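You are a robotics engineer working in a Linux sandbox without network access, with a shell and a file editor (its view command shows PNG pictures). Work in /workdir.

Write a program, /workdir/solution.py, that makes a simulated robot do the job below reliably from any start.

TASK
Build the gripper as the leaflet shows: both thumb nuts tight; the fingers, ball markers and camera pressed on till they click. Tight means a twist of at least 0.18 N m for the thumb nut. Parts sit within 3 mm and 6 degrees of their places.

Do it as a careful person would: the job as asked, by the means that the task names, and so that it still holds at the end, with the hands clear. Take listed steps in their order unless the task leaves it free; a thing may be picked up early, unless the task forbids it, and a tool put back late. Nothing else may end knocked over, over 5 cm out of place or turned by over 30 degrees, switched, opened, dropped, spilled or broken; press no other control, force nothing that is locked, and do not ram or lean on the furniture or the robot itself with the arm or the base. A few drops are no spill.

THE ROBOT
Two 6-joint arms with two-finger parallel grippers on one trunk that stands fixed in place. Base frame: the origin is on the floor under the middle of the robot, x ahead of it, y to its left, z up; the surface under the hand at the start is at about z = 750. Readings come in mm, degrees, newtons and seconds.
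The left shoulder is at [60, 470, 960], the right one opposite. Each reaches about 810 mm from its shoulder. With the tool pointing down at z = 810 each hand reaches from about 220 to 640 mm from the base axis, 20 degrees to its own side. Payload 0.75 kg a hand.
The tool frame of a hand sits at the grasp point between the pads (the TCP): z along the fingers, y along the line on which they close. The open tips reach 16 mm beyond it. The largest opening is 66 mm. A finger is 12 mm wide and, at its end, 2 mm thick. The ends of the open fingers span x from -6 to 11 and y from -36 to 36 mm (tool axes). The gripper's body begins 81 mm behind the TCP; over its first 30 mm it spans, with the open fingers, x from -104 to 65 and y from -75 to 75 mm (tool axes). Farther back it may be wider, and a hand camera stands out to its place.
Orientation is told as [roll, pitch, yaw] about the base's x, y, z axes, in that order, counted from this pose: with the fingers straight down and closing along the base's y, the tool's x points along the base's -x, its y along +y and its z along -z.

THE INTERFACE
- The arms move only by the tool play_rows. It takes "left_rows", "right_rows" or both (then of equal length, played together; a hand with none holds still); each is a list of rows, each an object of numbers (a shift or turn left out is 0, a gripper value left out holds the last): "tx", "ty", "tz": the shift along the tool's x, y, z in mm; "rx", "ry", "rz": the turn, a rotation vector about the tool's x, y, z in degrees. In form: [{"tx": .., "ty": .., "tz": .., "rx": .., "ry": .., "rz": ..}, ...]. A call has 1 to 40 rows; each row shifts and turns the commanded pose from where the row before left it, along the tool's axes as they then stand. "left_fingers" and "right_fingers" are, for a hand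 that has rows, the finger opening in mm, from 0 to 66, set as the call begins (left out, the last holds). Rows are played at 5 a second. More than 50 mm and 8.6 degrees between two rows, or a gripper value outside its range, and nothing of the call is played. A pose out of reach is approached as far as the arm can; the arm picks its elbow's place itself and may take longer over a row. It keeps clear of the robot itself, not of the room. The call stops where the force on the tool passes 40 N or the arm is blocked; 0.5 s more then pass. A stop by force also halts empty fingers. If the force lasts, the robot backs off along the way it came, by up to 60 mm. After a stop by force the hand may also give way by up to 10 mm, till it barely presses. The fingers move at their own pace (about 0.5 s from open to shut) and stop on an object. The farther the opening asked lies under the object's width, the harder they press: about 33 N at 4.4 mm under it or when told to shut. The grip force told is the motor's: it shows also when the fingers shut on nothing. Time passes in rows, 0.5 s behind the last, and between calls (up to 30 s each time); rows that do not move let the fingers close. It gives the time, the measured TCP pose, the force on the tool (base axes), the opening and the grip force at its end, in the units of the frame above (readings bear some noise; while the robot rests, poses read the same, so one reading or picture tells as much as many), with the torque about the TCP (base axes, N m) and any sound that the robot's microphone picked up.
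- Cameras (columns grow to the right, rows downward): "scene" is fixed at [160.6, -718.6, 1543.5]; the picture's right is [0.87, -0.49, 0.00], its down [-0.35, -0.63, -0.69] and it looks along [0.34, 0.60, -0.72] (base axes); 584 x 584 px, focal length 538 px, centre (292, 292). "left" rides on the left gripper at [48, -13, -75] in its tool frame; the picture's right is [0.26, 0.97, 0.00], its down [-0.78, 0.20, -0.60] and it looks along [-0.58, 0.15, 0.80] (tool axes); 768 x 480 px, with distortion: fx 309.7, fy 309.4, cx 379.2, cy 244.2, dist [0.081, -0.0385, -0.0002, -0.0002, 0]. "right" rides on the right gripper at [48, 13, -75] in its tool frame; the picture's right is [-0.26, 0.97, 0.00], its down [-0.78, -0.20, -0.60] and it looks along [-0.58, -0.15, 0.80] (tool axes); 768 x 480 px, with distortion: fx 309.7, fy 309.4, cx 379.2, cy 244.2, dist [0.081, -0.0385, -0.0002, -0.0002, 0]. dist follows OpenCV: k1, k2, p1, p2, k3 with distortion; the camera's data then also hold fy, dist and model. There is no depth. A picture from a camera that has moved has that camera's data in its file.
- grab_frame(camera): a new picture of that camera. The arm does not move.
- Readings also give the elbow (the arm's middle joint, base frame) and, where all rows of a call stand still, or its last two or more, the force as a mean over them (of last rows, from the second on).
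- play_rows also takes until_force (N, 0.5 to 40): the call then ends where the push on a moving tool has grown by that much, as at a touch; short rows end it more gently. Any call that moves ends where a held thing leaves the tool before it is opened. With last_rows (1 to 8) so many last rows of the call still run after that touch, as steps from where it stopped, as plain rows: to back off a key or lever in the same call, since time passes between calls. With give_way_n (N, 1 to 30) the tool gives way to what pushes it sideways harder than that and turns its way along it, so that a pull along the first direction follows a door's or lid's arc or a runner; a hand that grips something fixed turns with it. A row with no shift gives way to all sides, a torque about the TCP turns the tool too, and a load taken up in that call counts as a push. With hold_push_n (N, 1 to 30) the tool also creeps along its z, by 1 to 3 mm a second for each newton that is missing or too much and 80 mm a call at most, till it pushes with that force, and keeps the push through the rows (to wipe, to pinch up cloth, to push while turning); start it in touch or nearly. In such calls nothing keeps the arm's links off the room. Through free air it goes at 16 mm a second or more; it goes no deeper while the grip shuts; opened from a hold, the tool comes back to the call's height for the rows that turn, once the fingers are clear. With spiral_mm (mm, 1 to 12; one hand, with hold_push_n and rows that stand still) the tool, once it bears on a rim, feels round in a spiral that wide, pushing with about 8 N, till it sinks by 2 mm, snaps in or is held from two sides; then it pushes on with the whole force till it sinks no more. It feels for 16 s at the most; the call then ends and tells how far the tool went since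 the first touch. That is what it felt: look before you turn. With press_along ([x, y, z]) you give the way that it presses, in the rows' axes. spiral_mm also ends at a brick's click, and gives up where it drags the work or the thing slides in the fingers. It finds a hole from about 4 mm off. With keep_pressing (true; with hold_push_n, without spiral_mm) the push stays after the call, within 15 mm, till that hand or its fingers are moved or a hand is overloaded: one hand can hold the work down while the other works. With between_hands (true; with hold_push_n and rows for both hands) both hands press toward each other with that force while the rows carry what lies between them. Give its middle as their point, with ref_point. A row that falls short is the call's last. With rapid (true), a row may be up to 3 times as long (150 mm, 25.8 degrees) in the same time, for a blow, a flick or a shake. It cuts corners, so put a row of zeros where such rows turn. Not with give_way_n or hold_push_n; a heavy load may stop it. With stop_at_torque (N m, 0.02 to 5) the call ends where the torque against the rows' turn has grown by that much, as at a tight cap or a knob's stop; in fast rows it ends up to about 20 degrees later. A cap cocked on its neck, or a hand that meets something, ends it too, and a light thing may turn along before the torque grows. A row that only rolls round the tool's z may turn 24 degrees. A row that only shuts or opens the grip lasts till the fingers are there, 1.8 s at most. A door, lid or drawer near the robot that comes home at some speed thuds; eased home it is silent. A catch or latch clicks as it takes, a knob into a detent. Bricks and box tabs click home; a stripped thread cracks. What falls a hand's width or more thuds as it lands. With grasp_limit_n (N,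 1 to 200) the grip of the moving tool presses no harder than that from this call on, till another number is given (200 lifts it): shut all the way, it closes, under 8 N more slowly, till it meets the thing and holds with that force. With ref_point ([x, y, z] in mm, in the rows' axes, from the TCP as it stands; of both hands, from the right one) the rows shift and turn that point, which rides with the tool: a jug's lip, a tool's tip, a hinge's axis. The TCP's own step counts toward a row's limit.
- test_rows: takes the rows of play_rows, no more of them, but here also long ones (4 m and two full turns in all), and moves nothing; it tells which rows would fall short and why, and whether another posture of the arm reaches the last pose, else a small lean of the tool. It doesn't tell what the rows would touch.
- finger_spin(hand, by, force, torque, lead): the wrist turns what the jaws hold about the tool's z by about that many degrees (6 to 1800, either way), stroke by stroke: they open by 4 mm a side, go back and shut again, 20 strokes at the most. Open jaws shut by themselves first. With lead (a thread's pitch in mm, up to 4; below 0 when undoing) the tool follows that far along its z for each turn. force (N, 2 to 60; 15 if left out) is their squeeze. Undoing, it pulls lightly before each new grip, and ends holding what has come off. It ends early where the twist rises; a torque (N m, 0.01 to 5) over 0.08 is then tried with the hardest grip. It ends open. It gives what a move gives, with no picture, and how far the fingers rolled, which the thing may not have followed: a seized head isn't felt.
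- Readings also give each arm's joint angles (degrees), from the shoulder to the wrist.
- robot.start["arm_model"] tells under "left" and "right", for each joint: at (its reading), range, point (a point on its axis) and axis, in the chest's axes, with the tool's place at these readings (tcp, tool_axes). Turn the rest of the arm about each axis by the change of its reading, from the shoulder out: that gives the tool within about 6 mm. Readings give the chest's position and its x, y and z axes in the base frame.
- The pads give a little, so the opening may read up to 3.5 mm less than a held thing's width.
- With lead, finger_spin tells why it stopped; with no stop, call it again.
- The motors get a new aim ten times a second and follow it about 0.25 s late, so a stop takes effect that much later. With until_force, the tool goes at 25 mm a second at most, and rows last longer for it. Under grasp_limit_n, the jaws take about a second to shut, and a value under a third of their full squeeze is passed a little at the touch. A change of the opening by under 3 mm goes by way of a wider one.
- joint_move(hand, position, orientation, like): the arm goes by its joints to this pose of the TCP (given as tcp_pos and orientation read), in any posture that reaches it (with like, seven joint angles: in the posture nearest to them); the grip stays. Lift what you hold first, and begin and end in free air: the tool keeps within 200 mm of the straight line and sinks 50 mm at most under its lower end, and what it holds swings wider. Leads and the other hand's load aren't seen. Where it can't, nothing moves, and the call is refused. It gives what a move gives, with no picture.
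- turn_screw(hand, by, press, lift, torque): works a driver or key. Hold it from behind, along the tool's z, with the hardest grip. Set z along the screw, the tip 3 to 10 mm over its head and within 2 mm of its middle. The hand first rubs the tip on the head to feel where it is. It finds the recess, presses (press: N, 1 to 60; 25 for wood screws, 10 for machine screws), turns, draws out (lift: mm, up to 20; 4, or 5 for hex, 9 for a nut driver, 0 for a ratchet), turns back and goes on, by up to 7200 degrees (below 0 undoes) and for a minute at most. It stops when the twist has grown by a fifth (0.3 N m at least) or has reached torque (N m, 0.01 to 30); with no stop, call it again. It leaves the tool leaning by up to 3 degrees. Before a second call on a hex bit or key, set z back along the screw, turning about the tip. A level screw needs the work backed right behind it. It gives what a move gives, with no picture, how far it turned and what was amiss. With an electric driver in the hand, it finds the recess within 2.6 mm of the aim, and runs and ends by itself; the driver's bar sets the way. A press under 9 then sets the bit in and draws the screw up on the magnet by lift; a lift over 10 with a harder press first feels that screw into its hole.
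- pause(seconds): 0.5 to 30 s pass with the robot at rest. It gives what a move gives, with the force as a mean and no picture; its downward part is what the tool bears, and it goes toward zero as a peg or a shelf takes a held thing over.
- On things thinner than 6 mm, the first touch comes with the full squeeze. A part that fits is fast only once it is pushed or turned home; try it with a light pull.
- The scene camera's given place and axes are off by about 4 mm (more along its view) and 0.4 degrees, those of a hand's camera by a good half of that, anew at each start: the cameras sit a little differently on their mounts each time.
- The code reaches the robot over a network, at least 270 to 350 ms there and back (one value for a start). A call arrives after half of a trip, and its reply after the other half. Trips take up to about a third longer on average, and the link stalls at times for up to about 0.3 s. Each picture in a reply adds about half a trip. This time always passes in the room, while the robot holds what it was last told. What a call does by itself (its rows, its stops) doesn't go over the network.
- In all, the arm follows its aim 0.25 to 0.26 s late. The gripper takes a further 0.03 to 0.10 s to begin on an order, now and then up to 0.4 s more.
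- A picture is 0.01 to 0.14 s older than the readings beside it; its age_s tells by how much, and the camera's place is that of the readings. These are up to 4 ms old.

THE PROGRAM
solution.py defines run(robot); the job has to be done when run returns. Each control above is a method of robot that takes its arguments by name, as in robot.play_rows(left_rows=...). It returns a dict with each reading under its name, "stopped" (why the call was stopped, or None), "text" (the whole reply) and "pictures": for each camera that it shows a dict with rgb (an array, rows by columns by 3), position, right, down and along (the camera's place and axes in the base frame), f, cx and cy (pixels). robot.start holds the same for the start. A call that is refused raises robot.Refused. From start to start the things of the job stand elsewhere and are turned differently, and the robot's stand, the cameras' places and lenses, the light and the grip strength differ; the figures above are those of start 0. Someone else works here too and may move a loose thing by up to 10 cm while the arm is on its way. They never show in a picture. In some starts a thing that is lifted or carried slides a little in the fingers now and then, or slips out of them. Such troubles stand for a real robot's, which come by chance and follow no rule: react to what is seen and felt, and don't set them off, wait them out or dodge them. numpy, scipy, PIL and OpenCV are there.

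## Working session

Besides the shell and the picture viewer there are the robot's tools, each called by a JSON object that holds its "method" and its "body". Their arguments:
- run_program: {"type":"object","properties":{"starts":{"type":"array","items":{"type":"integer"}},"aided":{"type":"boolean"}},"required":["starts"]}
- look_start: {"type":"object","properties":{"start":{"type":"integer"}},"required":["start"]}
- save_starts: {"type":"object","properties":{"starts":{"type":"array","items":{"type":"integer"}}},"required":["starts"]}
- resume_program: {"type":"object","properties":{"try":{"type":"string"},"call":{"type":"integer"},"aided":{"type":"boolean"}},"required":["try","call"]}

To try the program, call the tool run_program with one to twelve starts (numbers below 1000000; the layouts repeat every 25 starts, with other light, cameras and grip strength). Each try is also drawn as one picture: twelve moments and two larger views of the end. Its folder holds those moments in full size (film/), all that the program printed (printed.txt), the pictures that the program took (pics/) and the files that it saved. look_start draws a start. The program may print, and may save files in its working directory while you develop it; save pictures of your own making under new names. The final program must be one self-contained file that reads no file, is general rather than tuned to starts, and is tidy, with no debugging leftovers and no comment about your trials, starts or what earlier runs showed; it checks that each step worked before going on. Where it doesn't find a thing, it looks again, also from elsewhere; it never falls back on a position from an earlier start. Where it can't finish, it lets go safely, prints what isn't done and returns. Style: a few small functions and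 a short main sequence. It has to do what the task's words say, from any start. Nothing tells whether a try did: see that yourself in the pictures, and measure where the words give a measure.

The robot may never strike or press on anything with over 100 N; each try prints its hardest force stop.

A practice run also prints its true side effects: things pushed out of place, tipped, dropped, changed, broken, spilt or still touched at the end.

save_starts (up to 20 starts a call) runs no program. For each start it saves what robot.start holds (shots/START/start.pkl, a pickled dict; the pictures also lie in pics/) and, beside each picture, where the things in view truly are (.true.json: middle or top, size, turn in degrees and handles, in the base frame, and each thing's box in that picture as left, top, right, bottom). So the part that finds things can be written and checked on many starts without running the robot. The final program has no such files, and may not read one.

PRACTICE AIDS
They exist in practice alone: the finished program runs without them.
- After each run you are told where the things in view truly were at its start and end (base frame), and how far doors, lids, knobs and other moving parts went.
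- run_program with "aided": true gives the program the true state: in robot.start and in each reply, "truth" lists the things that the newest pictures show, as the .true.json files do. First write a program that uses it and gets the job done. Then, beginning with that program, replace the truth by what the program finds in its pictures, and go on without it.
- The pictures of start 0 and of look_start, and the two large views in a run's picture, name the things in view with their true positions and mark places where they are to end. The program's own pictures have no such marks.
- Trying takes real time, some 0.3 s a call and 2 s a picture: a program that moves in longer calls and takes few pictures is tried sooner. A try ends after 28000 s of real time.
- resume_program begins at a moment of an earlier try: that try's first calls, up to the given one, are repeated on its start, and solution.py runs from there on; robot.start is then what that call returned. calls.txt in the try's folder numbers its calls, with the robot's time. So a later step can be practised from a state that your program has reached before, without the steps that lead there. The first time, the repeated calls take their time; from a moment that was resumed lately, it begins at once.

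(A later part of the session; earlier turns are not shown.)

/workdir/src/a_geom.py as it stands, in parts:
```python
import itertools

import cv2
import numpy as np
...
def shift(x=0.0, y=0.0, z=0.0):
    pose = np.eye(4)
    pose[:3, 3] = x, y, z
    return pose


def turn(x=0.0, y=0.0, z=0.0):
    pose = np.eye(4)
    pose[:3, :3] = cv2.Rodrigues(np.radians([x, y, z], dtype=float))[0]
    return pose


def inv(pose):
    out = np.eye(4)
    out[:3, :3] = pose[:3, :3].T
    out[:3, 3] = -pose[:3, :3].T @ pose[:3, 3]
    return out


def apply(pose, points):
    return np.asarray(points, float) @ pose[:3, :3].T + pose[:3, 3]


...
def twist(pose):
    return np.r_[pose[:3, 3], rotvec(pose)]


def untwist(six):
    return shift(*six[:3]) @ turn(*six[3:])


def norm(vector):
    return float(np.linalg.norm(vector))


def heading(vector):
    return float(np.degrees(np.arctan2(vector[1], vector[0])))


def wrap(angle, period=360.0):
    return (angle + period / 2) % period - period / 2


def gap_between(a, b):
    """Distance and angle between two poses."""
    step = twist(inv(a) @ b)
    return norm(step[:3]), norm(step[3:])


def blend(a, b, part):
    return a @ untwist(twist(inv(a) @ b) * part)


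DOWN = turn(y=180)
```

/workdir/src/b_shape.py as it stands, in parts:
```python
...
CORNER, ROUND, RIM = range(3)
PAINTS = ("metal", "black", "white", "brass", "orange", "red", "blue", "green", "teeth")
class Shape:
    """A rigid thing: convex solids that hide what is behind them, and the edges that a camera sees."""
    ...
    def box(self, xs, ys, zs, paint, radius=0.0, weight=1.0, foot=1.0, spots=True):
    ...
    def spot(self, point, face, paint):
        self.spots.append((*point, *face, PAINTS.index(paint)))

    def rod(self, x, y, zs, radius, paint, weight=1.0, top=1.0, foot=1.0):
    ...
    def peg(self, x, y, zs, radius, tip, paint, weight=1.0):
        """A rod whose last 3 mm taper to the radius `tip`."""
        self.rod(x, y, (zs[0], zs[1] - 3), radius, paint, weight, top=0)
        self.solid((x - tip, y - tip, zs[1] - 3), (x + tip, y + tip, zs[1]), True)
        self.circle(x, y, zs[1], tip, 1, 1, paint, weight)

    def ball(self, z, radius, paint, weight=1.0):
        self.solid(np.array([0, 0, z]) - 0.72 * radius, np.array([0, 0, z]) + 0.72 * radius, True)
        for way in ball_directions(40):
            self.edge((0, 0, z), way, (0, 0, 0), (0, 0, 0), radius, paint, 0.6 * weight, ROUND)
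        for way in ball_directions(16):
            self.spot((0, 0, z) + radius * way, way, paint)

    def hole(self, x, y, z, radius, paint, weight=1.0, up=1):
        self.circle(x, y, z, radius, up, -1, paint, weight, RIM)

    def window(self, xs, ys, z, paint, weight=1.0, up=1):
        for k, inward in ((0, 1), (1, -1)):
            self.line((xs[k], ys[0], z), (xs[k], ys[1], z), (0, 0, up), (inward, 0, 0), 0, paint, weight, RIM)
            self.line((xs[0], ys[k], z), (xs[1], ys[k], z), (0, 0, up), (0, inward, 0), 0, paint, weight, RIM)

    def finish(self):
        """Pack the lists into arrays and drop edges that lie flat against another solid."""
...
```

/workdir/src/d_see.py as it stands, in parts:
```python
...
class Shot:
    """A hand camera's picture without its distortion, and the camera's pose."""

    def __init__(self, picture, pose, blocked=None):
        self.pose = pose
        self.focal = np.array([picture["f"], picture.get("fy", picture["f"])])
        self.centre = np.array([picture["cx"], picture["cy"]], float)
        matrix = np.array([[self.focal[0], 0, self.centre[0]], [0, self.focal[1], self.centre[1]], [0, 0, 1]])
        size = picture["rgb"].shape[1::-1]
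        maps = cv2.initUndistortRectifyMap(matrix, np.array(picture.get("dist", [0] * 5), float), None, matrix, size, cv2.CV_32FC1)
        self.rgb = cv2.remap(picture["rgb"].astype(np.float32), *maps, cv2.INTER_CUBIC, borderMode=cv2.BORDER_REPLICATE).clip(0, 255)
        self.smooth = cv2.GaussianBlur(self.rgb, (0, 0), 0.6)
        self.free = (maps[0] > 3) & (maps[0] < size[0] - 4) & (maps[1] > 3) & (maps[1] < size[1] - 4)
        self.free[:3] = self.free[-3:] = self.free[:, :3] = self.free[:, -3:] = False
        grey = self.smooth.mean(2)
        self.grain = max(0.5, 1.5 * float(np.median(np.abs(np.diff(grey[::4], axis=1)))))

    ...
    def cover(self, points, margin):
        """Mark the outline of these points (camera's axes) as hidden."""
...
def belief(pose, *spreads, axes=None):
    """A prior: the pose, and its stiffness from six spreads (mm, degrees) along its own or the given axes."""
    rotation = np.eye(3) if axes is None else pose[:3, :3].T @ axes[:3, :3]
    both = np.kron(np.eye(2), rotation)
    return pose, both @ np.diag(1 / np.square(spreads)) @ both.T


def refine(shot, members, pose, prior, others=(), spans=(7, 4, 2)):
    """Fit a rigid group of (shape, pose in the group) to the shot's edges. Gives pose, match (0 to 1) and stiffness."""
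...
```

View /workdir/tmp/c_hand.png

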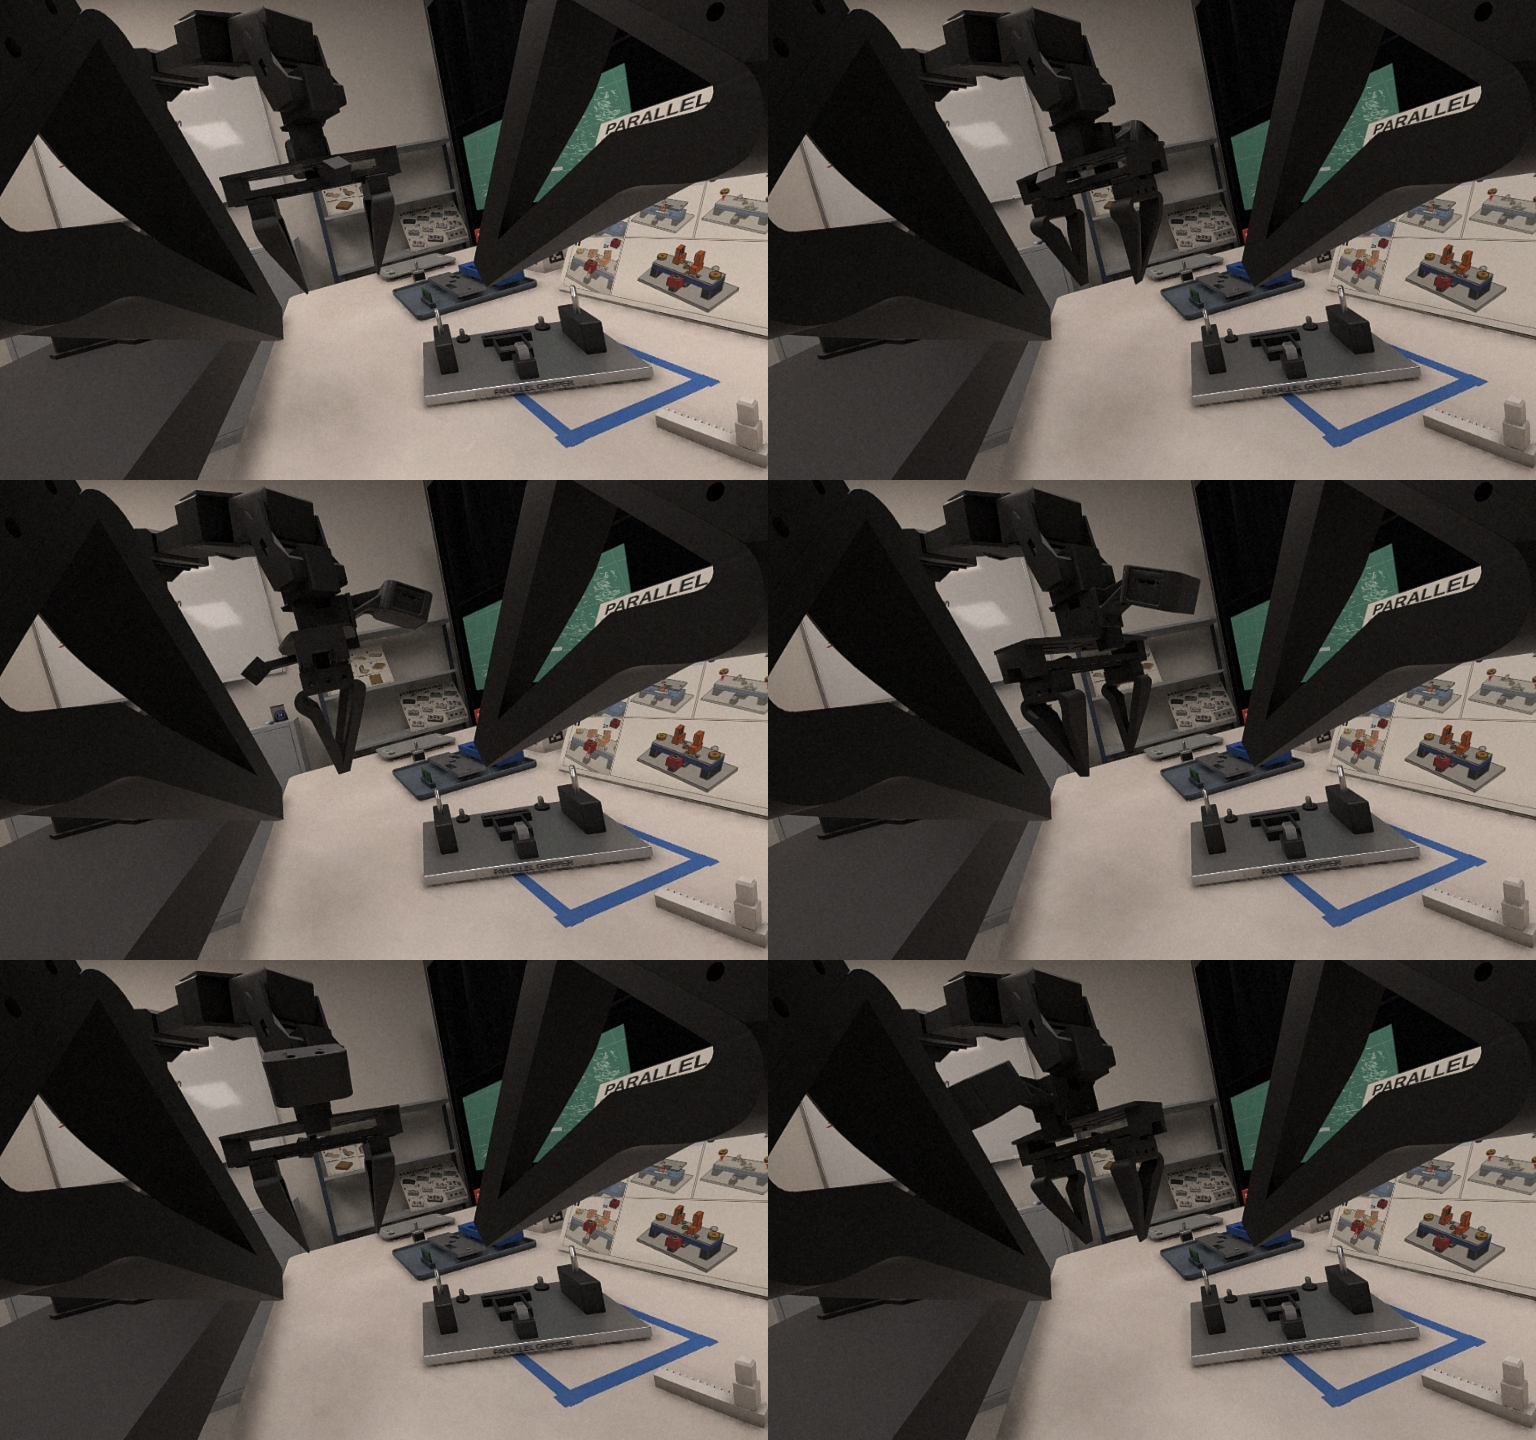

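```bash
cd /workdir; grep -h -i -m3 "short\|commanded" runs/00[678]_start*/log.txt | cut -c1-400 | head -8; head -5 runs/009_start0/calls.txt | cut -c1-300
cat > src/f_arm.py <<'E'

# ---------------------------------------------------------------- the arms

SIDES = {"left": 1, "right": -1}
UPPER_ARM, FOREARM, HAND = np.array([59.55, 0, 300]), 300.0, 199.75
REACH = 595.0
LIMITS = np.array([[-170, -100, 14, -125, 10, -166], [170, 66, 172, 125, 121, 166]])
SAG = np.array([0, -1.15, -0.55, 0, -0.05, 0])           # degrees from a resting joint to its command
FRICTION = np.array([0.2, 0.65, 0.5, 0.25, 0.22, 0.45])  # degrees by which a moving joint trails
STIFFNESS = np.array([150, 160, 160, 20, 20, 10])        # N m a radian


def shoulder(side):
    return np.array([60, 470 * SIDES[side], 960.0])


def links(side, q):
    """The frames of the six joints and of the tool."""
    spin = -SIDES[side]
    steps = (shift(*shoulder(side)) @ turn(z=spin * q[0]), turn(y=q[1]), shift(*UPPER_ARM) @ turn(y=q[2]),
             shift(z=FOREARM) @ turn(z=spin * q[3]), turn(y=q[4]), turn(z=spin * q[5]), shift(z=HAND))
    return list(itertools.accumulate(steps, np.matmul))


def tool_at(side, q):
    return links(side, q)[-1]


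def wrist_of(side, tool):
    return tool[:3, 3] - HAND * tool[:3, 2] - shoulder(side)


def joints_for(side, tool):
    wrist, upper, spin = wrist_of(side, tool), norm(UPPER_ARM), -SIDES[side]
    span = np.clip(norm(wrist), 60, upper + FOREARM - 0.01)
    kink = heading(UPPER_ARM[[2, 0]])
    swing = heading(wrist)
    lean = heading((wrist[2], norm(wrist[:2]))) - kink - acos((upper ** 2 + span ** 2 - FOREARM ** 2) / (2 * upper * span))
    bend = 180 + kink - acos((upper ** 2 + FOREARM ** 2 - span ** 2) / (2 * upper * FOREARM))
    rest = (turn(z=swing) @ turn(y=lean + bend)).T @ tool
    return np.array([spin * swing, lean, bend, spin * heading(rest[:, 2]), acos(rest[2, 2]), spin * heading((-rest[2, 0], rest[2, 1]))])


def strain(side, tool):
    """How awkward a pose is for the arm: 0 is easy, infinite is out of reach."""
    span = norm(wrist_of(side, tool))
    if span > REACH:
        return np.inf
    q = joints_for(side, tool)
    if (q < LIMITS[0]).any() or (q > LIMITS[1]).any():
        return np.inf
    return (max(0, span - 560) / 25) ** 2 + (max(0, abs(q[5]) - 140) / 20) ** 2 + (max(0, 30 - q[4]) / 15) ** 2 + (q[3] / 90) ** 2


def give(side, q, point, force):
    """By how many degrees the commands must lie beyond the joints for the hand to push with this force at this point."""
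    frames = links(side, q)
    axes = [frame[:3, 1] if k in (1, 2, 4) else -SIDES[side] * frame[:3, 2] for k, frame in enumerate(frames[:6])]
    torque = [np.cross(point - frame[:3, 3], force) @ axis / 1000 for frame, axis in zip(frames, axes)]
    return np.degrees(torque / STIFFNESS)


def read_pose(reply, side):
    pose = shift(*reply[side + "_tcp_pos"])
    pose[:3, :3] = Rotation.from_euler("xyz", reply[side + "_orientation"], degrees=True).as_matrix()
    return pose @ DOWN


def camera_pose(picture):
    pose = shift(*picture["position"])
    pose[:3, :3] = Rotation.from_matrix(np.array([picture["right"], picture["down"], picture["along"]]).T).as_matrix()
    return pose


class Arm:
    """One arm. `errors` holds the offsets of its six joint readings and of its camera's mount."""

    def __init__(self, robot, side, errors):
        self.robot, self.side, self.errors = robot, side, errors
        self.mount = inv(read_pose(robot.start, side)) @ camera_pose(robot.start["pictures"][side])
        self.load, self.heard = None, ""
        self.note(robot.start)
        self.command, self.astray = self.raw, True

    def note(self, reply):
        self.raw = joints_for(self.side, read_pose(reply, self.side))
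        self.gap = reply[self.side + "_finger_gap"]
        self.reply = reply
        self.heard += str(reply.get("sound", ""))

    @property
    def q(self):
        return self.raw + self.errors[:6]

    @property
    def pose(self):
        return tool_at(self.side, self.q)

    def camera(self, change=np.zeros(12)):
        return tool_at(self.side, self.q + change[:6]) @ self.mount @ untwist(self.errors[6:] + change[6:])

    def play(self, commands, fingers=None, **options):
        """Send joint commands as rows. False if the robot stopped on the way."""
        rows, last = [], tool_at(self.side, self.command)
        for q in commands:
            goal = tool_at(self.side, q)
            count = int(max(np.divide(gap_between(last, goal), (49, 8.4)))) + 1
            for pose in [blend(last, goal, (k + 1) / count) for k in range(count)]:
                rows.append(dict(zip(("tx", "ty", "tz", "rx", "ry", "rz"), twist(inv(last) @ pose).round(4).tolist())))
                last = pose
        if fingers is not None:
            options[self.side + "_fingers"] = float(np.clip(fingers, 0, 66))
        for first in range(0, len(rows), 40):
            self.note(self.robot.play_rows(**{self.side + "_rows": rows[first:first + 40]}, **options))
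            if self.reply["stopped"] or "short" in self.reply["text"]:
                self.command, self.astray = self.raw, True
                return False
        self.command = commands[-1]
        return True

    def jump(self, q):
        """Go by the joints, in free air. This also makes the command known again."""
        command = q - self.errors[:6] + SAG
        goal = tool_at(self.side, command)
        angles = Rotation.from_matrix((goal @ DOWN)[:3, :3]).as_euler("xyz", degrees=True)
        self.note(self.robot.joint_move(hand=self.side, position=goal[:3, 3].tolist(), orientation=angles.tolist(),
                                        like=np.insert(command, 2, 0).tolist()))
        self.astray = bool(self.reply["stopped"])
        self.command = self.raw if self.astray else command

    def follow(self, path, fingers=None, extra=0.0, **options):
        """Go through these joint angles, with commands that lead each joint by its friction."""
        lead, here, commands = np.clip(self.command - self.raw, SAG - 1.6 * FRICTION, SAG + 1.6 * FRICTION), self.q, []
        for q in path:
            lead = np.clip(lead + 2.5 * (q - here), np.minimum(lead, SAG - FRICTION), np.maximum(lead, SAG + FRICTION))
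            commands.append(q - self.errors[:6] + lead + extra)
            here = q
        return self.play(commands, fingers, **options)

    def line(self, goal, step=20.0, start=None):
        """Joint angles along a straight line of the tool."""
        start = self.pose if start is None else start
        count = int(max(np.divide(gap_between(start, goal), (step, 6)))) + 1
        return [joints_for(self.side, blend(start, goal, (k + 1) / count)) for k in range(count)]

    def slide(self, goal, step=20.0, **options):
        return self.follow(self.line(goal, step), **options)

    def set_fingers(self, opening, **options):
        self.play([self.command] * 3, opening, **options)
E
python3 - <<'E'
s=open('/workdir/src/a_geom.py').read()
s=s.replace('''def wrap(''','''def acos(cosine):
    return math.degrees(math.acos(min(1.0, max(-1.0, cosine))))


def wrap(''').replace("import itertools\n","import itertools\nimport math\n").replace("float(np.degrees(np.arctan2(vector[1], vector[0])))","math.degrees(math.atan2(vector[1], vector[0]))")
open('/workdir/src/a_geom.py','w').write(s)
E
cat > tmp/main.py <<'E'
import pickle
LOG=open('log.txt','w')
np.set_printoptions(precision=2,suppress=True,linewidth=170)
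def log(*a):print(*a,file=LOG,flush=True)
def run(robot):
    rng=np.random.default_rng(1)
    arms={s:Arm(robot,s,np.zeros(12)) for s in SIDES}
    for s,a in arms.items():a.jump(joints_for(s,shift(250,SIDES[s]*560,1080)@DOWN))
    log(a.reply['text'],list(a.reply))
    R=[]
    for s in('right','left'):
        a=arms[s];a.jump(joints_for(s,shift(300,-20,920)@DOWN))
        for k in range(21):
            while True:
                G=shift(*(np.array([290,-25,860])+rng.uniform(-1,1,3)*[45,45,15]))@turn(z=rng.uniform(-90,90)-SIDES[s]*60)@DOWN
                if strain(s,shift(z=15)@G)<2:break
            a.slide(shift(z=15)@G,40);q=joints_for(s,G);mode=k%3;E=[]
            way=np.sign(q-joints_for(s,shift(z=15)@G)+1e-3);bias=SAG+FRICTION*way
            for it in range(5):
                if mode==0:a.slide(G,5)
                else:
                    back=way*np.maximum(np.abs(q-joints_for(s,shift(z=6)@G)),.6)
                    n=3 if mode==1 else 6
                    a.play([q-back+SAG-FRICTION*way]*2+[q+bias-back*(1-(i+1)/n) for i in range(n)])
                    bias=bias+(q-a.q)*(1 if it==0 else .7)
                E.append(np.r_[a.pose[:3,3]-G[:3,3],a.q-q])
            # descent
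            e=[]
            for d in(3,6,10):
                G2=shift(z=-d)@G;q2=joints_for(s,G2)
                a.play([a.command+q2-q]);q=q2;e.append(a.pose[:3,3]-G2[:3,3])
            R.append((s,mode,np.array(E),np.array(e),bias,way))
            log(s,mode,np.array([norm(x[:2]) for x in E]),np.array(E)[:,2],'desc',np.array([norm(x[:2]) for x in e]),np.array(e)[:,2],a.reply['clock'])
        a.jump(joints_for(s,shift(250,SIDES[s]*560,1080)@DOWN))
    pickle.dump(R,open('R.pkl','wb'))
E
cat src/a_geom.py src/f_arm.py tmp/main.py > solution.py
```

```text
right go [ 598.8 -567.3  843. ] err [-309.4  148.1    5.6] [ 12.2  83.4 -29.4] F [-0.7, 0.4, 4.2] stopped in row 9 (right hand): the force on the tool passed its limit at 46 N (the readings are from after the stop); the commanded pose is now the measured one pics [] t 155.2 2.2
right go [400 -80 880] err [ -78.3 -200.8  -57.9] [-60.5  75.  -87.3] F [0.9, 1.0, 0.3] stopped in row 5 (right hand): the force on the tool passed its limit at 40 N (the readings are from after the stop); the commanded pose is now the measured one pics [] t 311.6 1.8
right go [ 600.  -453.5  806. ] err [-212.8  290.4  -39.5] [   1.     2.1 -158.2] F [0.7, 1.5, 2.6] stopped in row 4 (right hand): the force on the tool passed its limit at 48 N (the readings are from after the stop); the commanded pose is now the measured one pics [] t 59.1 2.0
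right go [ 518.4 -122.3  843. ] err [-281.3   -8.6  -39.9] [-35.7  70.9 -41.5] F [-1.0, -2.5, 6.2] stopped in row 15 (right hand): the force on the tool passed its limit at 40 N (the readings are from after the stop); the commanded pose is now the measured one pics [] t 163.7 3.8
right go [ 524.4 -215.   859. ] err [-39.3  68.6  63.6] [ -3.9  -8.  137.7] F [-9.5, -9.1, 7.4] stopped in row 7 (right hand): the force on the tool passed its limit at 40 N (the readings are from after the stop); the commanded pose is now the measured one pics [] t 42.7 2.8
right go [ 427.5 -485.4  806. ] err [ 32.4 310.7 -13.2] [ -1.2  31.1 124.6] F [-12.2, -10.2, 2.9] stopped in row 3 (right hand): the force on the tool passed its limit at 68 N (the readings are from after the stop); the commanded pose is now the measured one pics [] t 109.2 2.7
right go [ 450.3 -484.4  806. ] err [ -5.1 323.5   2.9] [ -18.7  -26.6 -153.8] F [6.9, 9.4, -1.5] stopped in row 9 (right hand): the force on the tool passed its limit at 40 N (the readings are from after the stop); the commanded pose is now the measured one pics [] t 133.2 2.7
1 2.3 s joint_move
2 4.5 s joint_move
3 7.4 s play_rows
4 7.8 s grab_frame
5 12.4 s play_rows
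```

{"method": "run_program", "body": {"starts": [26], "aided": true}}

```text
start 26: the program ran to its end; ended at 670 s after 384 calls; force stops 0; side effects: none; picture: runs/010_start26/film.png
truly, at the start (base frame, mm): gripper base middle [516.0, 4.0, 789.0], turned -85.0 degrees; stepper motor middle [596.0, 234.0, 777.0], turned 11.0 degrees; driver board middle [428.0, 416.0, 769.0], turned -103.0 degrees; guide deck middle [410.0, 221.0, 758.0], turned -161.0 degrees; brass pinion middle [708.0, -270.0, 762.0], turned 105.0 degrees; slotted cover middle [509.0, 438.0, 769.0], turned -103.0 degrees; toothed rack middle [577.0, -288.0, 774.0], turned -113.0 degrees; toothed rack middle [723.0, -436.0, 770.0], turned 124.0 degrees; thumb nut middle [434.0, -403.0, 761.0], turned -83.0 degrees; thumb nut middle [393.0, -53.0, 757.0], turned -144.0 degrees; gripper finger middle [572.0, -499.0, 781.0], turned 157.0 degrees; gripper finger middle [513.0, -481.0, 781.0], turned -136.0 degrees; ball marker middle [549.0, -187.0, 775.0], turned -127.0 degrees; ball marker middle [393.0, -215.0, 775.0], turned -74.0 degrees; wrist camera middle [605.0, -410.0, 772.0], turned 130.0 degrees; finger tray middle [535.0, -330.0, 756.0], turned -90.0 degrees
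truly, at the end (base frame, mm): gripper base middle [516.0, 4.0, 789.0], turned -85.0 degrees; stepper motor middle [596.0, 234.0, 777.0], turned 11.0 degrees; driver board middle [428.0, 416.0, 769.0], turned -103.0 degrees; guide deck middle [410.0, 221.0, 758.0], turned -161.0 degrees; brass pinion middle [708.0, -270.0, 762.0], turned 105.0 degrees; slotted cover middle [509.0, 438.0, 769.0], turned -103.0 degrees; toothed rack middle [577.0, -288.0, 774.0], turned -113.0 degrees; toothed rack middle [723.0, -436.0, 770.0], turned 124.0 degrees; thumb nut middle [434.0, -403.0, 761.0], turned -83.0 degrees; thumb nut middle [393.0, -53.0, 757.0], turned -144.0 degrees; gripper finger middle [572.0, -499.0, 781.0], turned 157.0 degrees; gripper finger middle [513.0, -481.0, 781.0], turned -136.0 degrees; ball marker middle [549.0, -187.0, 775.0], turned -127.0 degrees; ball marker middle [393.0, -215.0, 775.0], turned -74.0 degrees; wrist camera middle [605.0, -410.0, 772.0], turned 130.0 degrees; table scale tare button middle [444.0, 620.0, 769.0], slid to -0.0 (shut 0.0, open 2.0)
truly, parts that move: table scale tare button slides from 0 (shut) to 2 (open) mm: -0 at the start, -0 to -0 on the way, -0 at the end
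```

```bash
cd /workdir; cut -c1-900 runs/010_start26/log.txt | head -3; python3 - <<'E'
import pickle,numpy as np
np.set_printoptions(precision=2,suppress=True,linewidth=170)
R=pickle.load(open('/workdir/runs/010_start26/R.pkl','rb'))
for s in('right','left'):
  for m in range(3):
    r=[x for x in R if x[0]==s and x[1]==m];E=np.array([x[2] for x in r]);e=np.array([x[3] for x in r])
    print(s,m,'lat',np.sqrt((E[:,:,:2]**2).sum(2).mean(0)),'z',np.sqrt((E[:,:,2]**2).mean(0)),'desc lat',np.sqrt((e[:,:,:2]**2).sum(2).mean(0)),'z',e[:,:,2].mean(0),'joint rms last',np.sqrt((E[:,2:,3:]**2).mean((0,1))))
  r=[x for x in R if x[0]==s and x[1]];B=np.array([x[4] for x in r]);W=np.array([x[5] for x in r])
  print(' bias +',np.array([B[W[:,j]>0,j].mean() if (W[:,j]>0).any() else 9 for j in range(6)]),'-',np.array([B[W[:,j]<0,j].mean() if (W[:,j]<0).any() else 9 for j in range(6)]))
E
tail -9 runs/010_start26/log.txt
```

```text
clock: 5.0
left_tcp_pos: [250.5, 559.5, 1084.3]
left_orientation: [0.5, -1.0, 0.0]
right 0 lat [2.23 2.26 1.67 1.98 1.74] z [3.03 1.61 1.49 1.45 0.99] desc lat [1.96 2.19 3.03] z [2.34 4.97 7.92] joint rms last [0.16 0.17 0.21 0.2  0.35 0.14]
right 1 lat [1.74 1.01 1.07 0.85 0.75] z [1.42 2.82 1.84 0.79 1.22] desc lat [0.78 0.65 0.71] z [-0.16  0.61  0.87] joint rms last [0.09 0.14 0.23 0.15 0.21 0.19]
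right 2 lat [1.87 0.96 1.2  0.87 1.08] z [1.11 1.62 2.02 0.85 1.44] desc lat [1.06 1.29 1.6 ] z [0.54 1.46 1.75] joint rms last [0.08 0.17 0.19 0.15 0.24 0.18]
 bias + [ 0.13 -0.68  0.07  0.2   9.    0.18] - [ 9.   9.   9.   9.  -0.5  9. ]
left 0 lat [1.9  2.17 1.97 1.75 1.25] z [3.22 2.97 2.43 2.21 2.  ] desc lat [1.44 1.83 2.57] z [0.4  2.42 5.47] joint rms last [0.12 0.27 0.33 0.18 0.29 0.23]
left 1 lat [1.65 1.22 0.65 0.63 0.77] z [2.16 2.45 1.77 1.97 1.16] desc lat [0.96 0.98 1.09] z [1.4  1.6  1.73] joint rms last [0.06 0.11 0.37 0.14 0.34 0.19]
left 2 lat [1.27 0.62 1.48 0.73 0.74] z [2.48 1.03 2.71 1.66 2.02] desc lat [0.68 0.84 1.19] z [0.52 1.66 2.06] joint rms last [0.05 0.15 0.42 0.14 0.33 0.15]
 bias + [ 0.17 -0.86 -0.08  0.36  9.    0.31] - [9.   9.   9.   9.   0.11 9.  ]
left 0 [2.21 3.32 1.58 2.76 2.24] [-2.08 -2.58  1.12  0.72 -0.98] desc [2.15 2.12 1.95] [2.12 4.62 6.52] 541.5
left 1 [1.86 0.63 0.16 0.36 1.02] [-2.55 -1.45  1.25  0.85  0.85] desc [0.66 0.66 0.57] [0.45 0.75 0.75] 558.9
left 2 [1.69 0.41 2.3  0.61 0.84] [-2.35 -1.05 -6.65  2.95 -4.55] desc [0.31 0.82 1.86] [-1.95  0.75  2.25] 577.9
left 0 [2.56 1.94 2.97 2.15 0.51] [ 4.67 -3.23 -3.43 -3.43 -2.53] desc [1.54 3.1  4.79] [0.67 3.77 7.97] 589.6
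left 1 [1.52 0.59 0.28 0.56 0.7 ] [-2.56  0.44 -1.56 -1.56 -0.06] desc [0.72 0.44 0.97] [2.14 2.24 2.04] 603.8
left 2 [2.06 0.1  1.49 0.59 1.01] [-1.76 -0.56 -1.86  0.44 -0.66] desc [0.61 0.59 0.65] [0.84 0.44 1.34] 621.1
left 0 [2.43 1.58 1.24 1.51 1.07] [ 0.23 -2.07 -1.97 -2.17 -2.87] desc [1.06 0.99 0.95] [-0.87  0.33  2.73] 632.5
left 1 [1.51 0.47 0.49 0.71 0.33] [-0.85  0.05 -0.75 -1.15  0.55] desc [0.51 0.53 0.53] [1.05 0.45 0.85] 649.4
left 2 [0.57 0.56 2.22 0.71 0.71] [-4.34 -0.54  1.26 -1.34  0.26] desc [0.47 1.14 0.52] [1.56 2.66 3.16] 666.8
```

```bash
cd /workdir; grep -n "stopped'" runs/010_start26/log.txt | cut -c1-900
cat > src/c_parts.py <<'E'

# ---------------------------------------------------------------- the parts (z = 0 is each one's underside)


def base_shape():
    shape = Shape(4)
    shape.box((-105, 105), (-60, 60), (0, 10), "metal", 2.3, weight=0.6, foot=0.6)
    for k in (-1, 1):
        shape.box((75 * k - 9.65, 75 * k + 9.65), (-27.7, 27.7), (10, 43.5), "black", 1)
        shape.peg(75 * k, 0, (43.5, 75), 2.85, 2, "metal")
        shape.rod(50 * k, 47, (10, 13.2), 8.95, "black")
        shape.peg(50 * k, 47, (13.2, 24.5), 3.5, 2.65, "metal")
        for y, out_x, out_y, in_x, in_y in ((0, 17.7, 17.7, 14.8, 14.8), (23.45, 28.4, 5.05, 25.5, 2.15)):
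            shape.box((-out_x, out_x), sorted((y + k * in_y, y + k * out_y)), (10, 20.5), "black")
            shape.box(sorted((k * in_x, k * out_x)), (y - in_y, y + in_y), (10, 20.5), "black")
    shape.box((-9, 9), (-55, -37), (10, 27.9), "black", 1)
    shape.square_peg(0, -46, (27.9, 42), 5.15, 3.55, "metal")
    return shape.finish()


def motor_shape():
    shape = Shape()
    shape.box((-14.1, 14.1), (-14.1, 14.1), (0, 29.6), "metal", 2, spots=False)
    shape.rod(0, 0, (29.6, 31.4), 8, "metal", 0.6)
    shape.peg(0, 0, (31.4, 54), 4.2, 3, "metal")
    for side in (turn(z=angle) for angle in (0, 90, 180, 270)):
        shape.line(*apply(side, [(14.1, -12, 24), (14.1, 12, 24)]), side[:3, 0], (0, 0, 1), 0, "black", 1, RIM)
        for y, z in itertools.product((-8, 0, 8), (9, 18)):
            shape.spot(apply(side, (14.1, y, z)), side[:3, 0], "black")
    return shape.finish()


def board_shape():
    shape = Shape()
    shape.box((-25, 25), (-1.5, 1.5), (0, 30), "green")
    return shape.finish()


def deck_shape():
    shape = Shape(4)
    shape.box((-85, 85), (-28, 28), (0, 6.2), "blue")
    for k in (-1, 1):
        shape.box(sorted((50.1 * k, 85 * k)), (-28, 28), (6.2, 17), "blue")
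        shape.box((-50.1, 50.1), sorted((24.35 * k, 28 * k)), (6.2, 17), "blue")
        shape.box(sorted((17.3 * k, 50.1 * k)), (-9.05, 9.05), (6.2, 17), "blue")
        shape.hole(75 * k, 0, 17, 3.7, "metal")
    shape.hole(0, 0, 6.2, 5.2, "metal")
    shape.finish()
    shape.edges[(np.abs(shape.edges[:, :2]) < (60, 26)).all(1), 13] = PAINTS.index("metal")
    return shape


def pinion_shape():
    shape = Shape()
    shape.rod(0, 0, (0, 10), 12, "brass", 0.4)
    shape.rod(0, 0, (10, 24), 7, "brass")
    shape.hole(0, 0, 24, 4.2, "metal")
    shape.finish()
    shape.edges[shape.edges[:, 2] > 10.1, 13] = PAINTS.index("metal")
    return shape


def rack_shape():
    shape = Shape()
    shape.box((-30, 30), (-5.3, 6), (0, 10), "white")
    shape.box((-25.4, -14.6), (-5.6, 5.6), (10, 26), "white", 0.5)
    shape.square_peg(-20, 0, (26, 41), 4.2, 3, "white")
    return shape.finish()


def cover_shape():
    shape = Shape(4)
    shape.box((-85, 85), (-28, 28), (0, 7), "metal")
    shape.hole(0, 0, 7, 7.7, "metal")
    for k in (-1, 1):
        shape.hole(75 * k, 0, 7, 3.65, "metal")
        shape.window(sorted((9 * k, 47 * k)), sorted((-10.15 * k, -24.55 * k)), 7, "metal")
    return shape.finish()


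def nut_shape():
    shape = Shape()
    shape.rod(0, 0, (0, 14), 12.8, "brass")
    shape.hole(0, 0, 14, 3.25, "metal")
    shape.hole(0, 0, 0, 3.25, "metal", up=-1)
    return shape.finish()


def finger_shape():
    shape = Shape()
    shape.box((-8, 8), (-27, 8), (0, 22), "orange", 0.5)
    shape.box((-6, 6), (-27, -7.6), (22, 62), "orange", 1)
    shape.box((6, 8.3), (-26.3, -8.3), (37, 61.3), "black", 0.5)
    return shape.finish()


def marker_shape():
    shape = Shape()
    shape.rod(0, 0, (0, 30), 7.85, "black")
    shape.rod(0, 0, (30, 37), 2.5, "black", 0.5, top=0)
    shape.ball(43, 7.9, "white")
    return shape.finish()


def camera_shape():
    shape = Shape()
    shape.box((-16.9, 16.9), (-11.95, 11.95), (0, 29.8), "red", 1)
    shape.rod(0, 0, (29.8, 36), 7.8, "black")
    shape.hole(0, 0, 36, 5.45, "metal")
    return shape.finish()


def leaflet_shape():
    """The leaflet's sheet; it stands leaning back."""
    shape = Shape(12)
    shape.box((-210, 210), (-2, 2), (0, 297), "white", spots=False)
    return shape.finish()


class Kind:
    """A sort of part. `turns`: how often it looks the same in a full turn (0: round). `grips`: (point, closing way, width)."""

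    def __init__(self, name, shape, paint, turns, grips):
        self.name, self.shape, self.paint, self.turns, self.grips = name, shape, paint, turns, grips


BASE = Kind("base", base_shape(), "black", 1, [((0, 0, 19.5), 0, 35.4), ((0, 5.4, 19.5), 90, 46.2)])
MOTOR = Kind("motor", motor_shape(), "black", 4, [((0, 0, 22), 0, 28), ((0, 0, 22), 90, 28)])
BOARD = Kind("driver board", board_shape(), "green", 2, [((0, 0, 22), 0, 50)])
DECK = Kind("deck", deck_shape(), "blue", 2, [((0, 0, 11), 90, 56)])
PINION = Kind("pinion", pinion_shape(), "brass", 0, [((0, 0, 20), 0, 14)])
RACK = Kind("rack", rack_shape(), "white", 1, [((-20, 0, 21), 90, 11.5), ((-20, 0, 21), 0, 11)])
COVER = Kind("cover", cover_shape(), "metal", 2, [((0, 0, 7), 90, 56), ((0, 0, 9.5), 90, 56)])
NUT = Kind("thumb nut", nut_shape(), "brass", 0, [((0, 0, 11), 0, 26)])
FINGER = Kind("finger", finger_shape(), "orange", 1, [((0, -1, 18), 0, 16), ((1.15, -17.3, 48), 0, 14.3), ((0, -17.3, 42), 90, 19.4)])
MARKER = Kind("ball marker", marker_shape(), "black", 0, [((0, 0, 23), 0, 16)])
CAMERA = Kind("camera", camera_shape(), "red", 2, [((0, 0, 22), 0, 34), ((0, 0, 22), 90, 24)])
LEAFLET = Kind("leaflet", leaflet_shape(), "white", 1, [])


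class Step:
    """One part of the leaflet: its place on the base, how deep it slides on, and from how high it must come."""

    def __init__(self, kind, place, depth, rise=0.0, finish=None):
        self.kind, self.place, self.depth, self.rise, self.finish = kind, place, depth, max(depth, rise), finish


HALVES = (turn(z=0), turn(z=180))
STEPS = [Step(MOTOR, shift(z=10), 10.5), Step(BOARD, shift(0, 23.45, 10), 10.5, 12), Step(DECK, shift(z=44), 33),
         Step(PINION, shift(z=50), 14),
         *[Step(RACK, half @ shift(-8, 17.4, 50), 11) for half in HALVES],
         Step(COVER, shift(z=61), 16, 30),
         *[Step(NUT, half @ shift(75, 0, 68), 9, finish="screw") for half in HALVES],
         *[Step(FINGER, half @ shift(-28, 17.4, 76), 15, finish="click") for half in HALVES],
         *[Step(MARKER, shift(x, 47, 13.2), 11.5, finish="click") for x in (-50, 50)],
         Step(CAMERA, shift(0, -46, 28), 14, finish="click")]
E
python3 - <<'E'
s=open('/workdir/src/b_shape.py').read()
s=s.replace('''    def ball(self''','''    def square_peg(self, x, y, zs, half, tip, paint):
        self.box((x - half, x + half), (y - half, y + half), (zs[0], zs[1] - 3), paint, 0.5)
        self.box((x - tip, x + tip), (y - tip, y + tip), (zs[1] - 0.6, zs[1]), paint, foot=0, spots=False)

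    def ball(self''')
open('/workdir/src/b_shape.py','w').write(s)
s=open('/workdir/src/d_see.py').read()
s=s.replace("def __init__(self, picture, pose, blocked=None):","def __init__(self, picture, pose):")
open('/workdir/src/d_see.py','w').write(s)
E
cat > src/g_hand.py <<'E'

# ---------------------------------------------------------------- the hand's own shape

# Sections of one finger: z, x from, x to, and its inner and outer side (from the gripping face).
FINGER_SECTIONS = np.array([[16, -5, 8.5, 0, 2.5], [0, -8, 12, 0, 7], [-20, -16, 17, 2, 14], [-40, -25, 23, 4, 21],
                            [-55, -30, 30, 5, 25], [-81, -25, 25, 0, 25]])
FINGER_OUTLINE = np.array([[-2, 0, 16.5], [8, 0, 16.5], [8, 2.5, 16.5], [-28, 9, -53], [-28, 25, -53], [19, 5, -39],
                           [23, 20, -45], [24, 7, -56], [26, 25, -57], [0, 8, -68], [15, 25, -70]])
PAD = np.array([1.5, 0, 8])  # the middle of a grip, from the TCP


def hand_balls(opening):
    """Balls (x, y, z, radius) that cover the hand, in the tool's axes."""
    balls = []
    for z in (16, 12, 8, 4, 0, -6, -12, -18, -25, -32, -40, -48, -56, -66, -76):
        low, high, inner, outer = (np.interp(-z, -FINGER_SECTIONS[:, 0], column) for column in FINGER_SECTIONS.T[1:])
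        middle, half = (low + high) / 2, (high - low) / 2
        across = [(middle + part * half, inner) for part in (-1, -0.5, 0, 0.5, 1)] + [(middle + part * half, outer) for part in (-0.7, 0, 0.7)]
        balls += [(x, k * (opening / 2 + y), z, 0) for x, y in across for k in (-1, 1)]
    balls += [(x, y, -97, 16) for x in (-12, 12) for y in np.linspace(-61, 61, 9)]
    balls += [(54, y, -78, 14) for y in (-13, 13)] + [(35, 0, -90, 12)]
    balls += [(x, y, z, 22) for x, z in ((-83, -120), (-80, -140), (-50, -145)) for y in (-8, 8)]
    balls += [(0, 0, z, 42) for z in (-135, -170, -205)]
    return np.array(balls, float)


def take_shot(arm):
    """A new picture of the arm's camera, with the fingers marked as hiding what is behind them."""
    picture = arm.robot.grab_frame(camera=arm.side)["pictures"][arm.side]
    shot = Shot(picture, arm.camera())
    for k in (-1, 1):
        shot.cover(apply(inv(shot.pose) @ arm.pose, (FINGER_OUTLINE + (0, arm.gap / 2, 0)) * (1, k, 1)), 5)
    return shot


def view_pose(arm, target, distance, ray=(0, 0, -1), fits=lambda tool: True):
    """A tool pose from which the camera sees the target along (about) this ray, clear of the fingers."""
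    sight = arm.mount[:3, :3] @ (0, -0.33, 1)
    outward, options = heading(target - shoulder(arm.side)), []
    for swing, tilt, roll in itertools.product((0, -40, 40), range(-10, 65, 10), range(-150, 151, 30)):
        tool = turn(z=outward + swing) @ turn(y=-tilt) @ DOWN @ turn(z=roll)
        way = tool[:3, :3] @ sight / norm(sight)
        tool[:3, 3] = target - distance * way - tool[:3, :3] @ arm.mount[:3, 3]
        cost = strain(arm.side, tool) + (acos(way @ ray / norm(ray)) / 12) ** 2
        if cost < np.inf:
            options.append((cost + np.abs(joints_for(arm.side, tool) - arm.q)[3:].sum() / 150, tool))
    return next((tool for _, tool in sorted(options, key=lambda option: option[0]) if fits(tool)), None)


class Gauge:
    """A Kalman filter for the errors of both arms' readings and for the pose of the base, fed by pictures of the base."""

    ARM_SPREAD = [0.7, 0.7, 0.7, 2.5, 2.5, 2.5, 2.2, 2.2, 2.2, 0.3, 0.3, 0.3]
    NOISE = np.diag(np.square([0.5, 0.5, 0.5, 0.2, 0.2, 0.12]))

    def __init__(self):
        self.errors = np.zeros(24)
        self.spread = np.diag(np.square(self.ARM_SPREAD * 2 + [40, 40, 2, 0.1, 0.1, 10]))
        self.base = None

    def share(self, side):
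        return slice(0, 12) if side == "left" else slice(12, 24)

    def loosen(self, distance, angle):
        self.spread[24:, 24:] += np.diag(np.square([distance, distance, 0, 0, 0, angle]))

    def rates(self, arm):
        """How the base's apparent pose changes with each unknown."""
        rates, seen = np.zeros((6, 30)), inv(self.base) @ arm.camera()
        changes = [twist(seen @ inv(arm.camera(step)) @ self.base) / 0.01 for step in 0.01 * np.eye(12)]
        rates[:, self.share(arm.side)], rates[:, 24:] = np.array(changes).T, np.eye(6)
        return rates

    def prior(self, arm):
        rates = self.rates(arm)
        return self.base, np.linalg.inv(rates @ self.spread @ rates.T + self.NOISE)

    def learn(self, arm, pose, stiffness):
        """Take in a fit that was made with `prior`. Gives the fitted pose as the corrected camera sees it."""
        weight, seen = self.prior(arm)[1], inv(arm.camera()) @ pose
        gain = self.spread @ self.rates(arm).T @ weight
        change = gain @ twist(inv(self.base) @ pose)
        self.spread -= gain @ (np.linalg.inv(weight) - np.linalg.inv(stiffness)) @ gain.T
        self.spread[:24, :24] += np.diag(np.square(0.015 * np.array(self.ARM_SPREAD * 2)))
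        self.errors += change[:24]
        self.base = self.base @ untwist(change[24:])
        return arm.camera() @ seen
E
cat >> src/d_see.py <<'E'


def best_fit(shot, members, prior, others=(), tries=1, spans=(7, 4, 2), starts=()):
    """The best of several fits that begin at the prior's pose, at the given ones and at random ones around it."""
    steps = np.random.default_rng(0).multivariate_normal(np.zeros(6), np.linalg.inv(prior[1]), tries - 1)
    fits = [refine(shot, members, pose, prior, others, spans) for pose in [prior[0], *starts, *(prior[0] @ untwist(step) for step in steps)]]
    return max(fits, key=lambda fit: fit[1] - 0.002 * surprise(fit[0], prior))


def surprise(pose, prior):
    off = twist(inv(prior[0]) @ pose)
    return off @ prior[1] @ off
E
cat > tmp/main.py <<'E'
import pickle
LOG=open('log.txt','w')
np.set_printoptions(precision=2,suppress=True,linewidth=170)
def log(*a):print(*a,file=LOG,flush=True)
def move(a,T):
    q0,q1=a.q,joints_for(a.side,T);n=int(max(gap_between(a.pose,T)[0]/42,np.abs(q1-q0).max()/8))+2
    a.follow([q0+(q1-q0)*(i+1)/n for i in range(n)])
def run(robot):
    g=Gauge();arms={s:Arm(robot,s,g.errors[g.share(s)]) for s in SIDES};V=[];tr={}
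    grab=robot.grab_frame
    def spy(camera):
        r=grab(camera=camera);a=arms[camera];V.append(dict(side=camera,raw=a.raw,mount=a.mount,gap=a.gap,pic=r['pictures'][camera],truth=r['truth'],tag=tag));return r
    robot.grab_frame=spy
    park={s:joints_for(s,shift(250,SIDES[s]*560,1080)@DOWN) for s in SIDES}
    for s,a in arms.items():a.jump(park[s])
    for s,a in arms.items():
        high=lambda T:T[2,3]>905 and T[0,3]<560
        tag='first';move(a,view_pose(a,np.array([450,20,750.]),370,fits=high));take_shot(a)
        if g.base is None:
            t=[t for t in V[-1]['truth'] if t['name']=='gripper base'][0];g.base=shift(*t['centre'][:2],750)@turn(z=t['yaw'])
        tag='cal'
        for k,az in enumerate((0,75,150,210,285,0)):
            o=heading(g.base[:3,3]-shoulder(s))+az
            ray=np.array([.7*np.cos(np.radians(o)),.7*np.sin(np.radians(o)),-1])
            T=view_pose(a,g.base[:3,3]+(0,0,20),(290,230,230,230,230,200)[k],ray,fits=lambda T:T[2,3]>875 and T[0,3]<570)
            if T is None:continue
            move(a,T);sh=take_shot(a);pr=g.prior(a)
            if k==0:pr=belief(g.base,15,15,8,3,3,4)
            P,m,H=best_fit(sh,[(BASE.shape,np.eye(4))],pr,tries=25 if k<2 else 4,spans=(14,8,4,2))
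            pr=g.prior(a);P,m,H=refine(sh,[(BASE.shape,np.eye(4))],P,pr,spans=(3,2))
            log(s,k,round(m,2),twist(inv(g.base)@P),round(surprise(P,pr),1),a.q)
            if m>.55:g.learn(a,P,H)
        log(a.errors,np.sqrt(np.diag(g.spread))[g.share(s)],g.base[:3,3],heading(g.base[:3,0]))
        tag='survey'
        pts=[(300,0),(430,80),(660,80),(660,310),(430,310),(430,540),(660,540)] if s=='left' else [(300,0),(430,-80),(680,-80),(680,-310),(430,-310),(430,-540),(680,-540)]
        for x,y in pts:
            T=view_pose(a,np.array([x,y,750.]),330,fits=high)
            if T is None:log('none',x,y);continue
            move(a,T);take_shot(a)
        move(a,tool_at(s,park[s]))
    pickle.dump((V,g.errors,g.base),open('V.pkl','wb'))
E
cat src/a_geom.py src/b_shape.py src/c_parts.py src/d_see.py src/f_arm.py src/g_hand.py tmp/main.py > solution.py; python3 -c "import solution"
```

```text
19:chest axes: [[1.0, -0.0001, 0.0], [0.0001, 1.0, 0.0], [0.0, 0.0, 1.0]] ['stopped', 'text', 'clock', 'left_tcp_pos', 'left_orientation', 'left_force', 'left_ft_torque', 'left_finger_gap', 'left_finger_force', 'left_joint angles', 'left_elbow', 'right_tcp_pos', 'right_orientation', 'right_force', 'right_ft_torque', 'right_finger_gap', 'right_finger_force', 'right_joint angles', 'right_elbow', 'chest position', 'chest axes', 'truth', 'pictures']
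```

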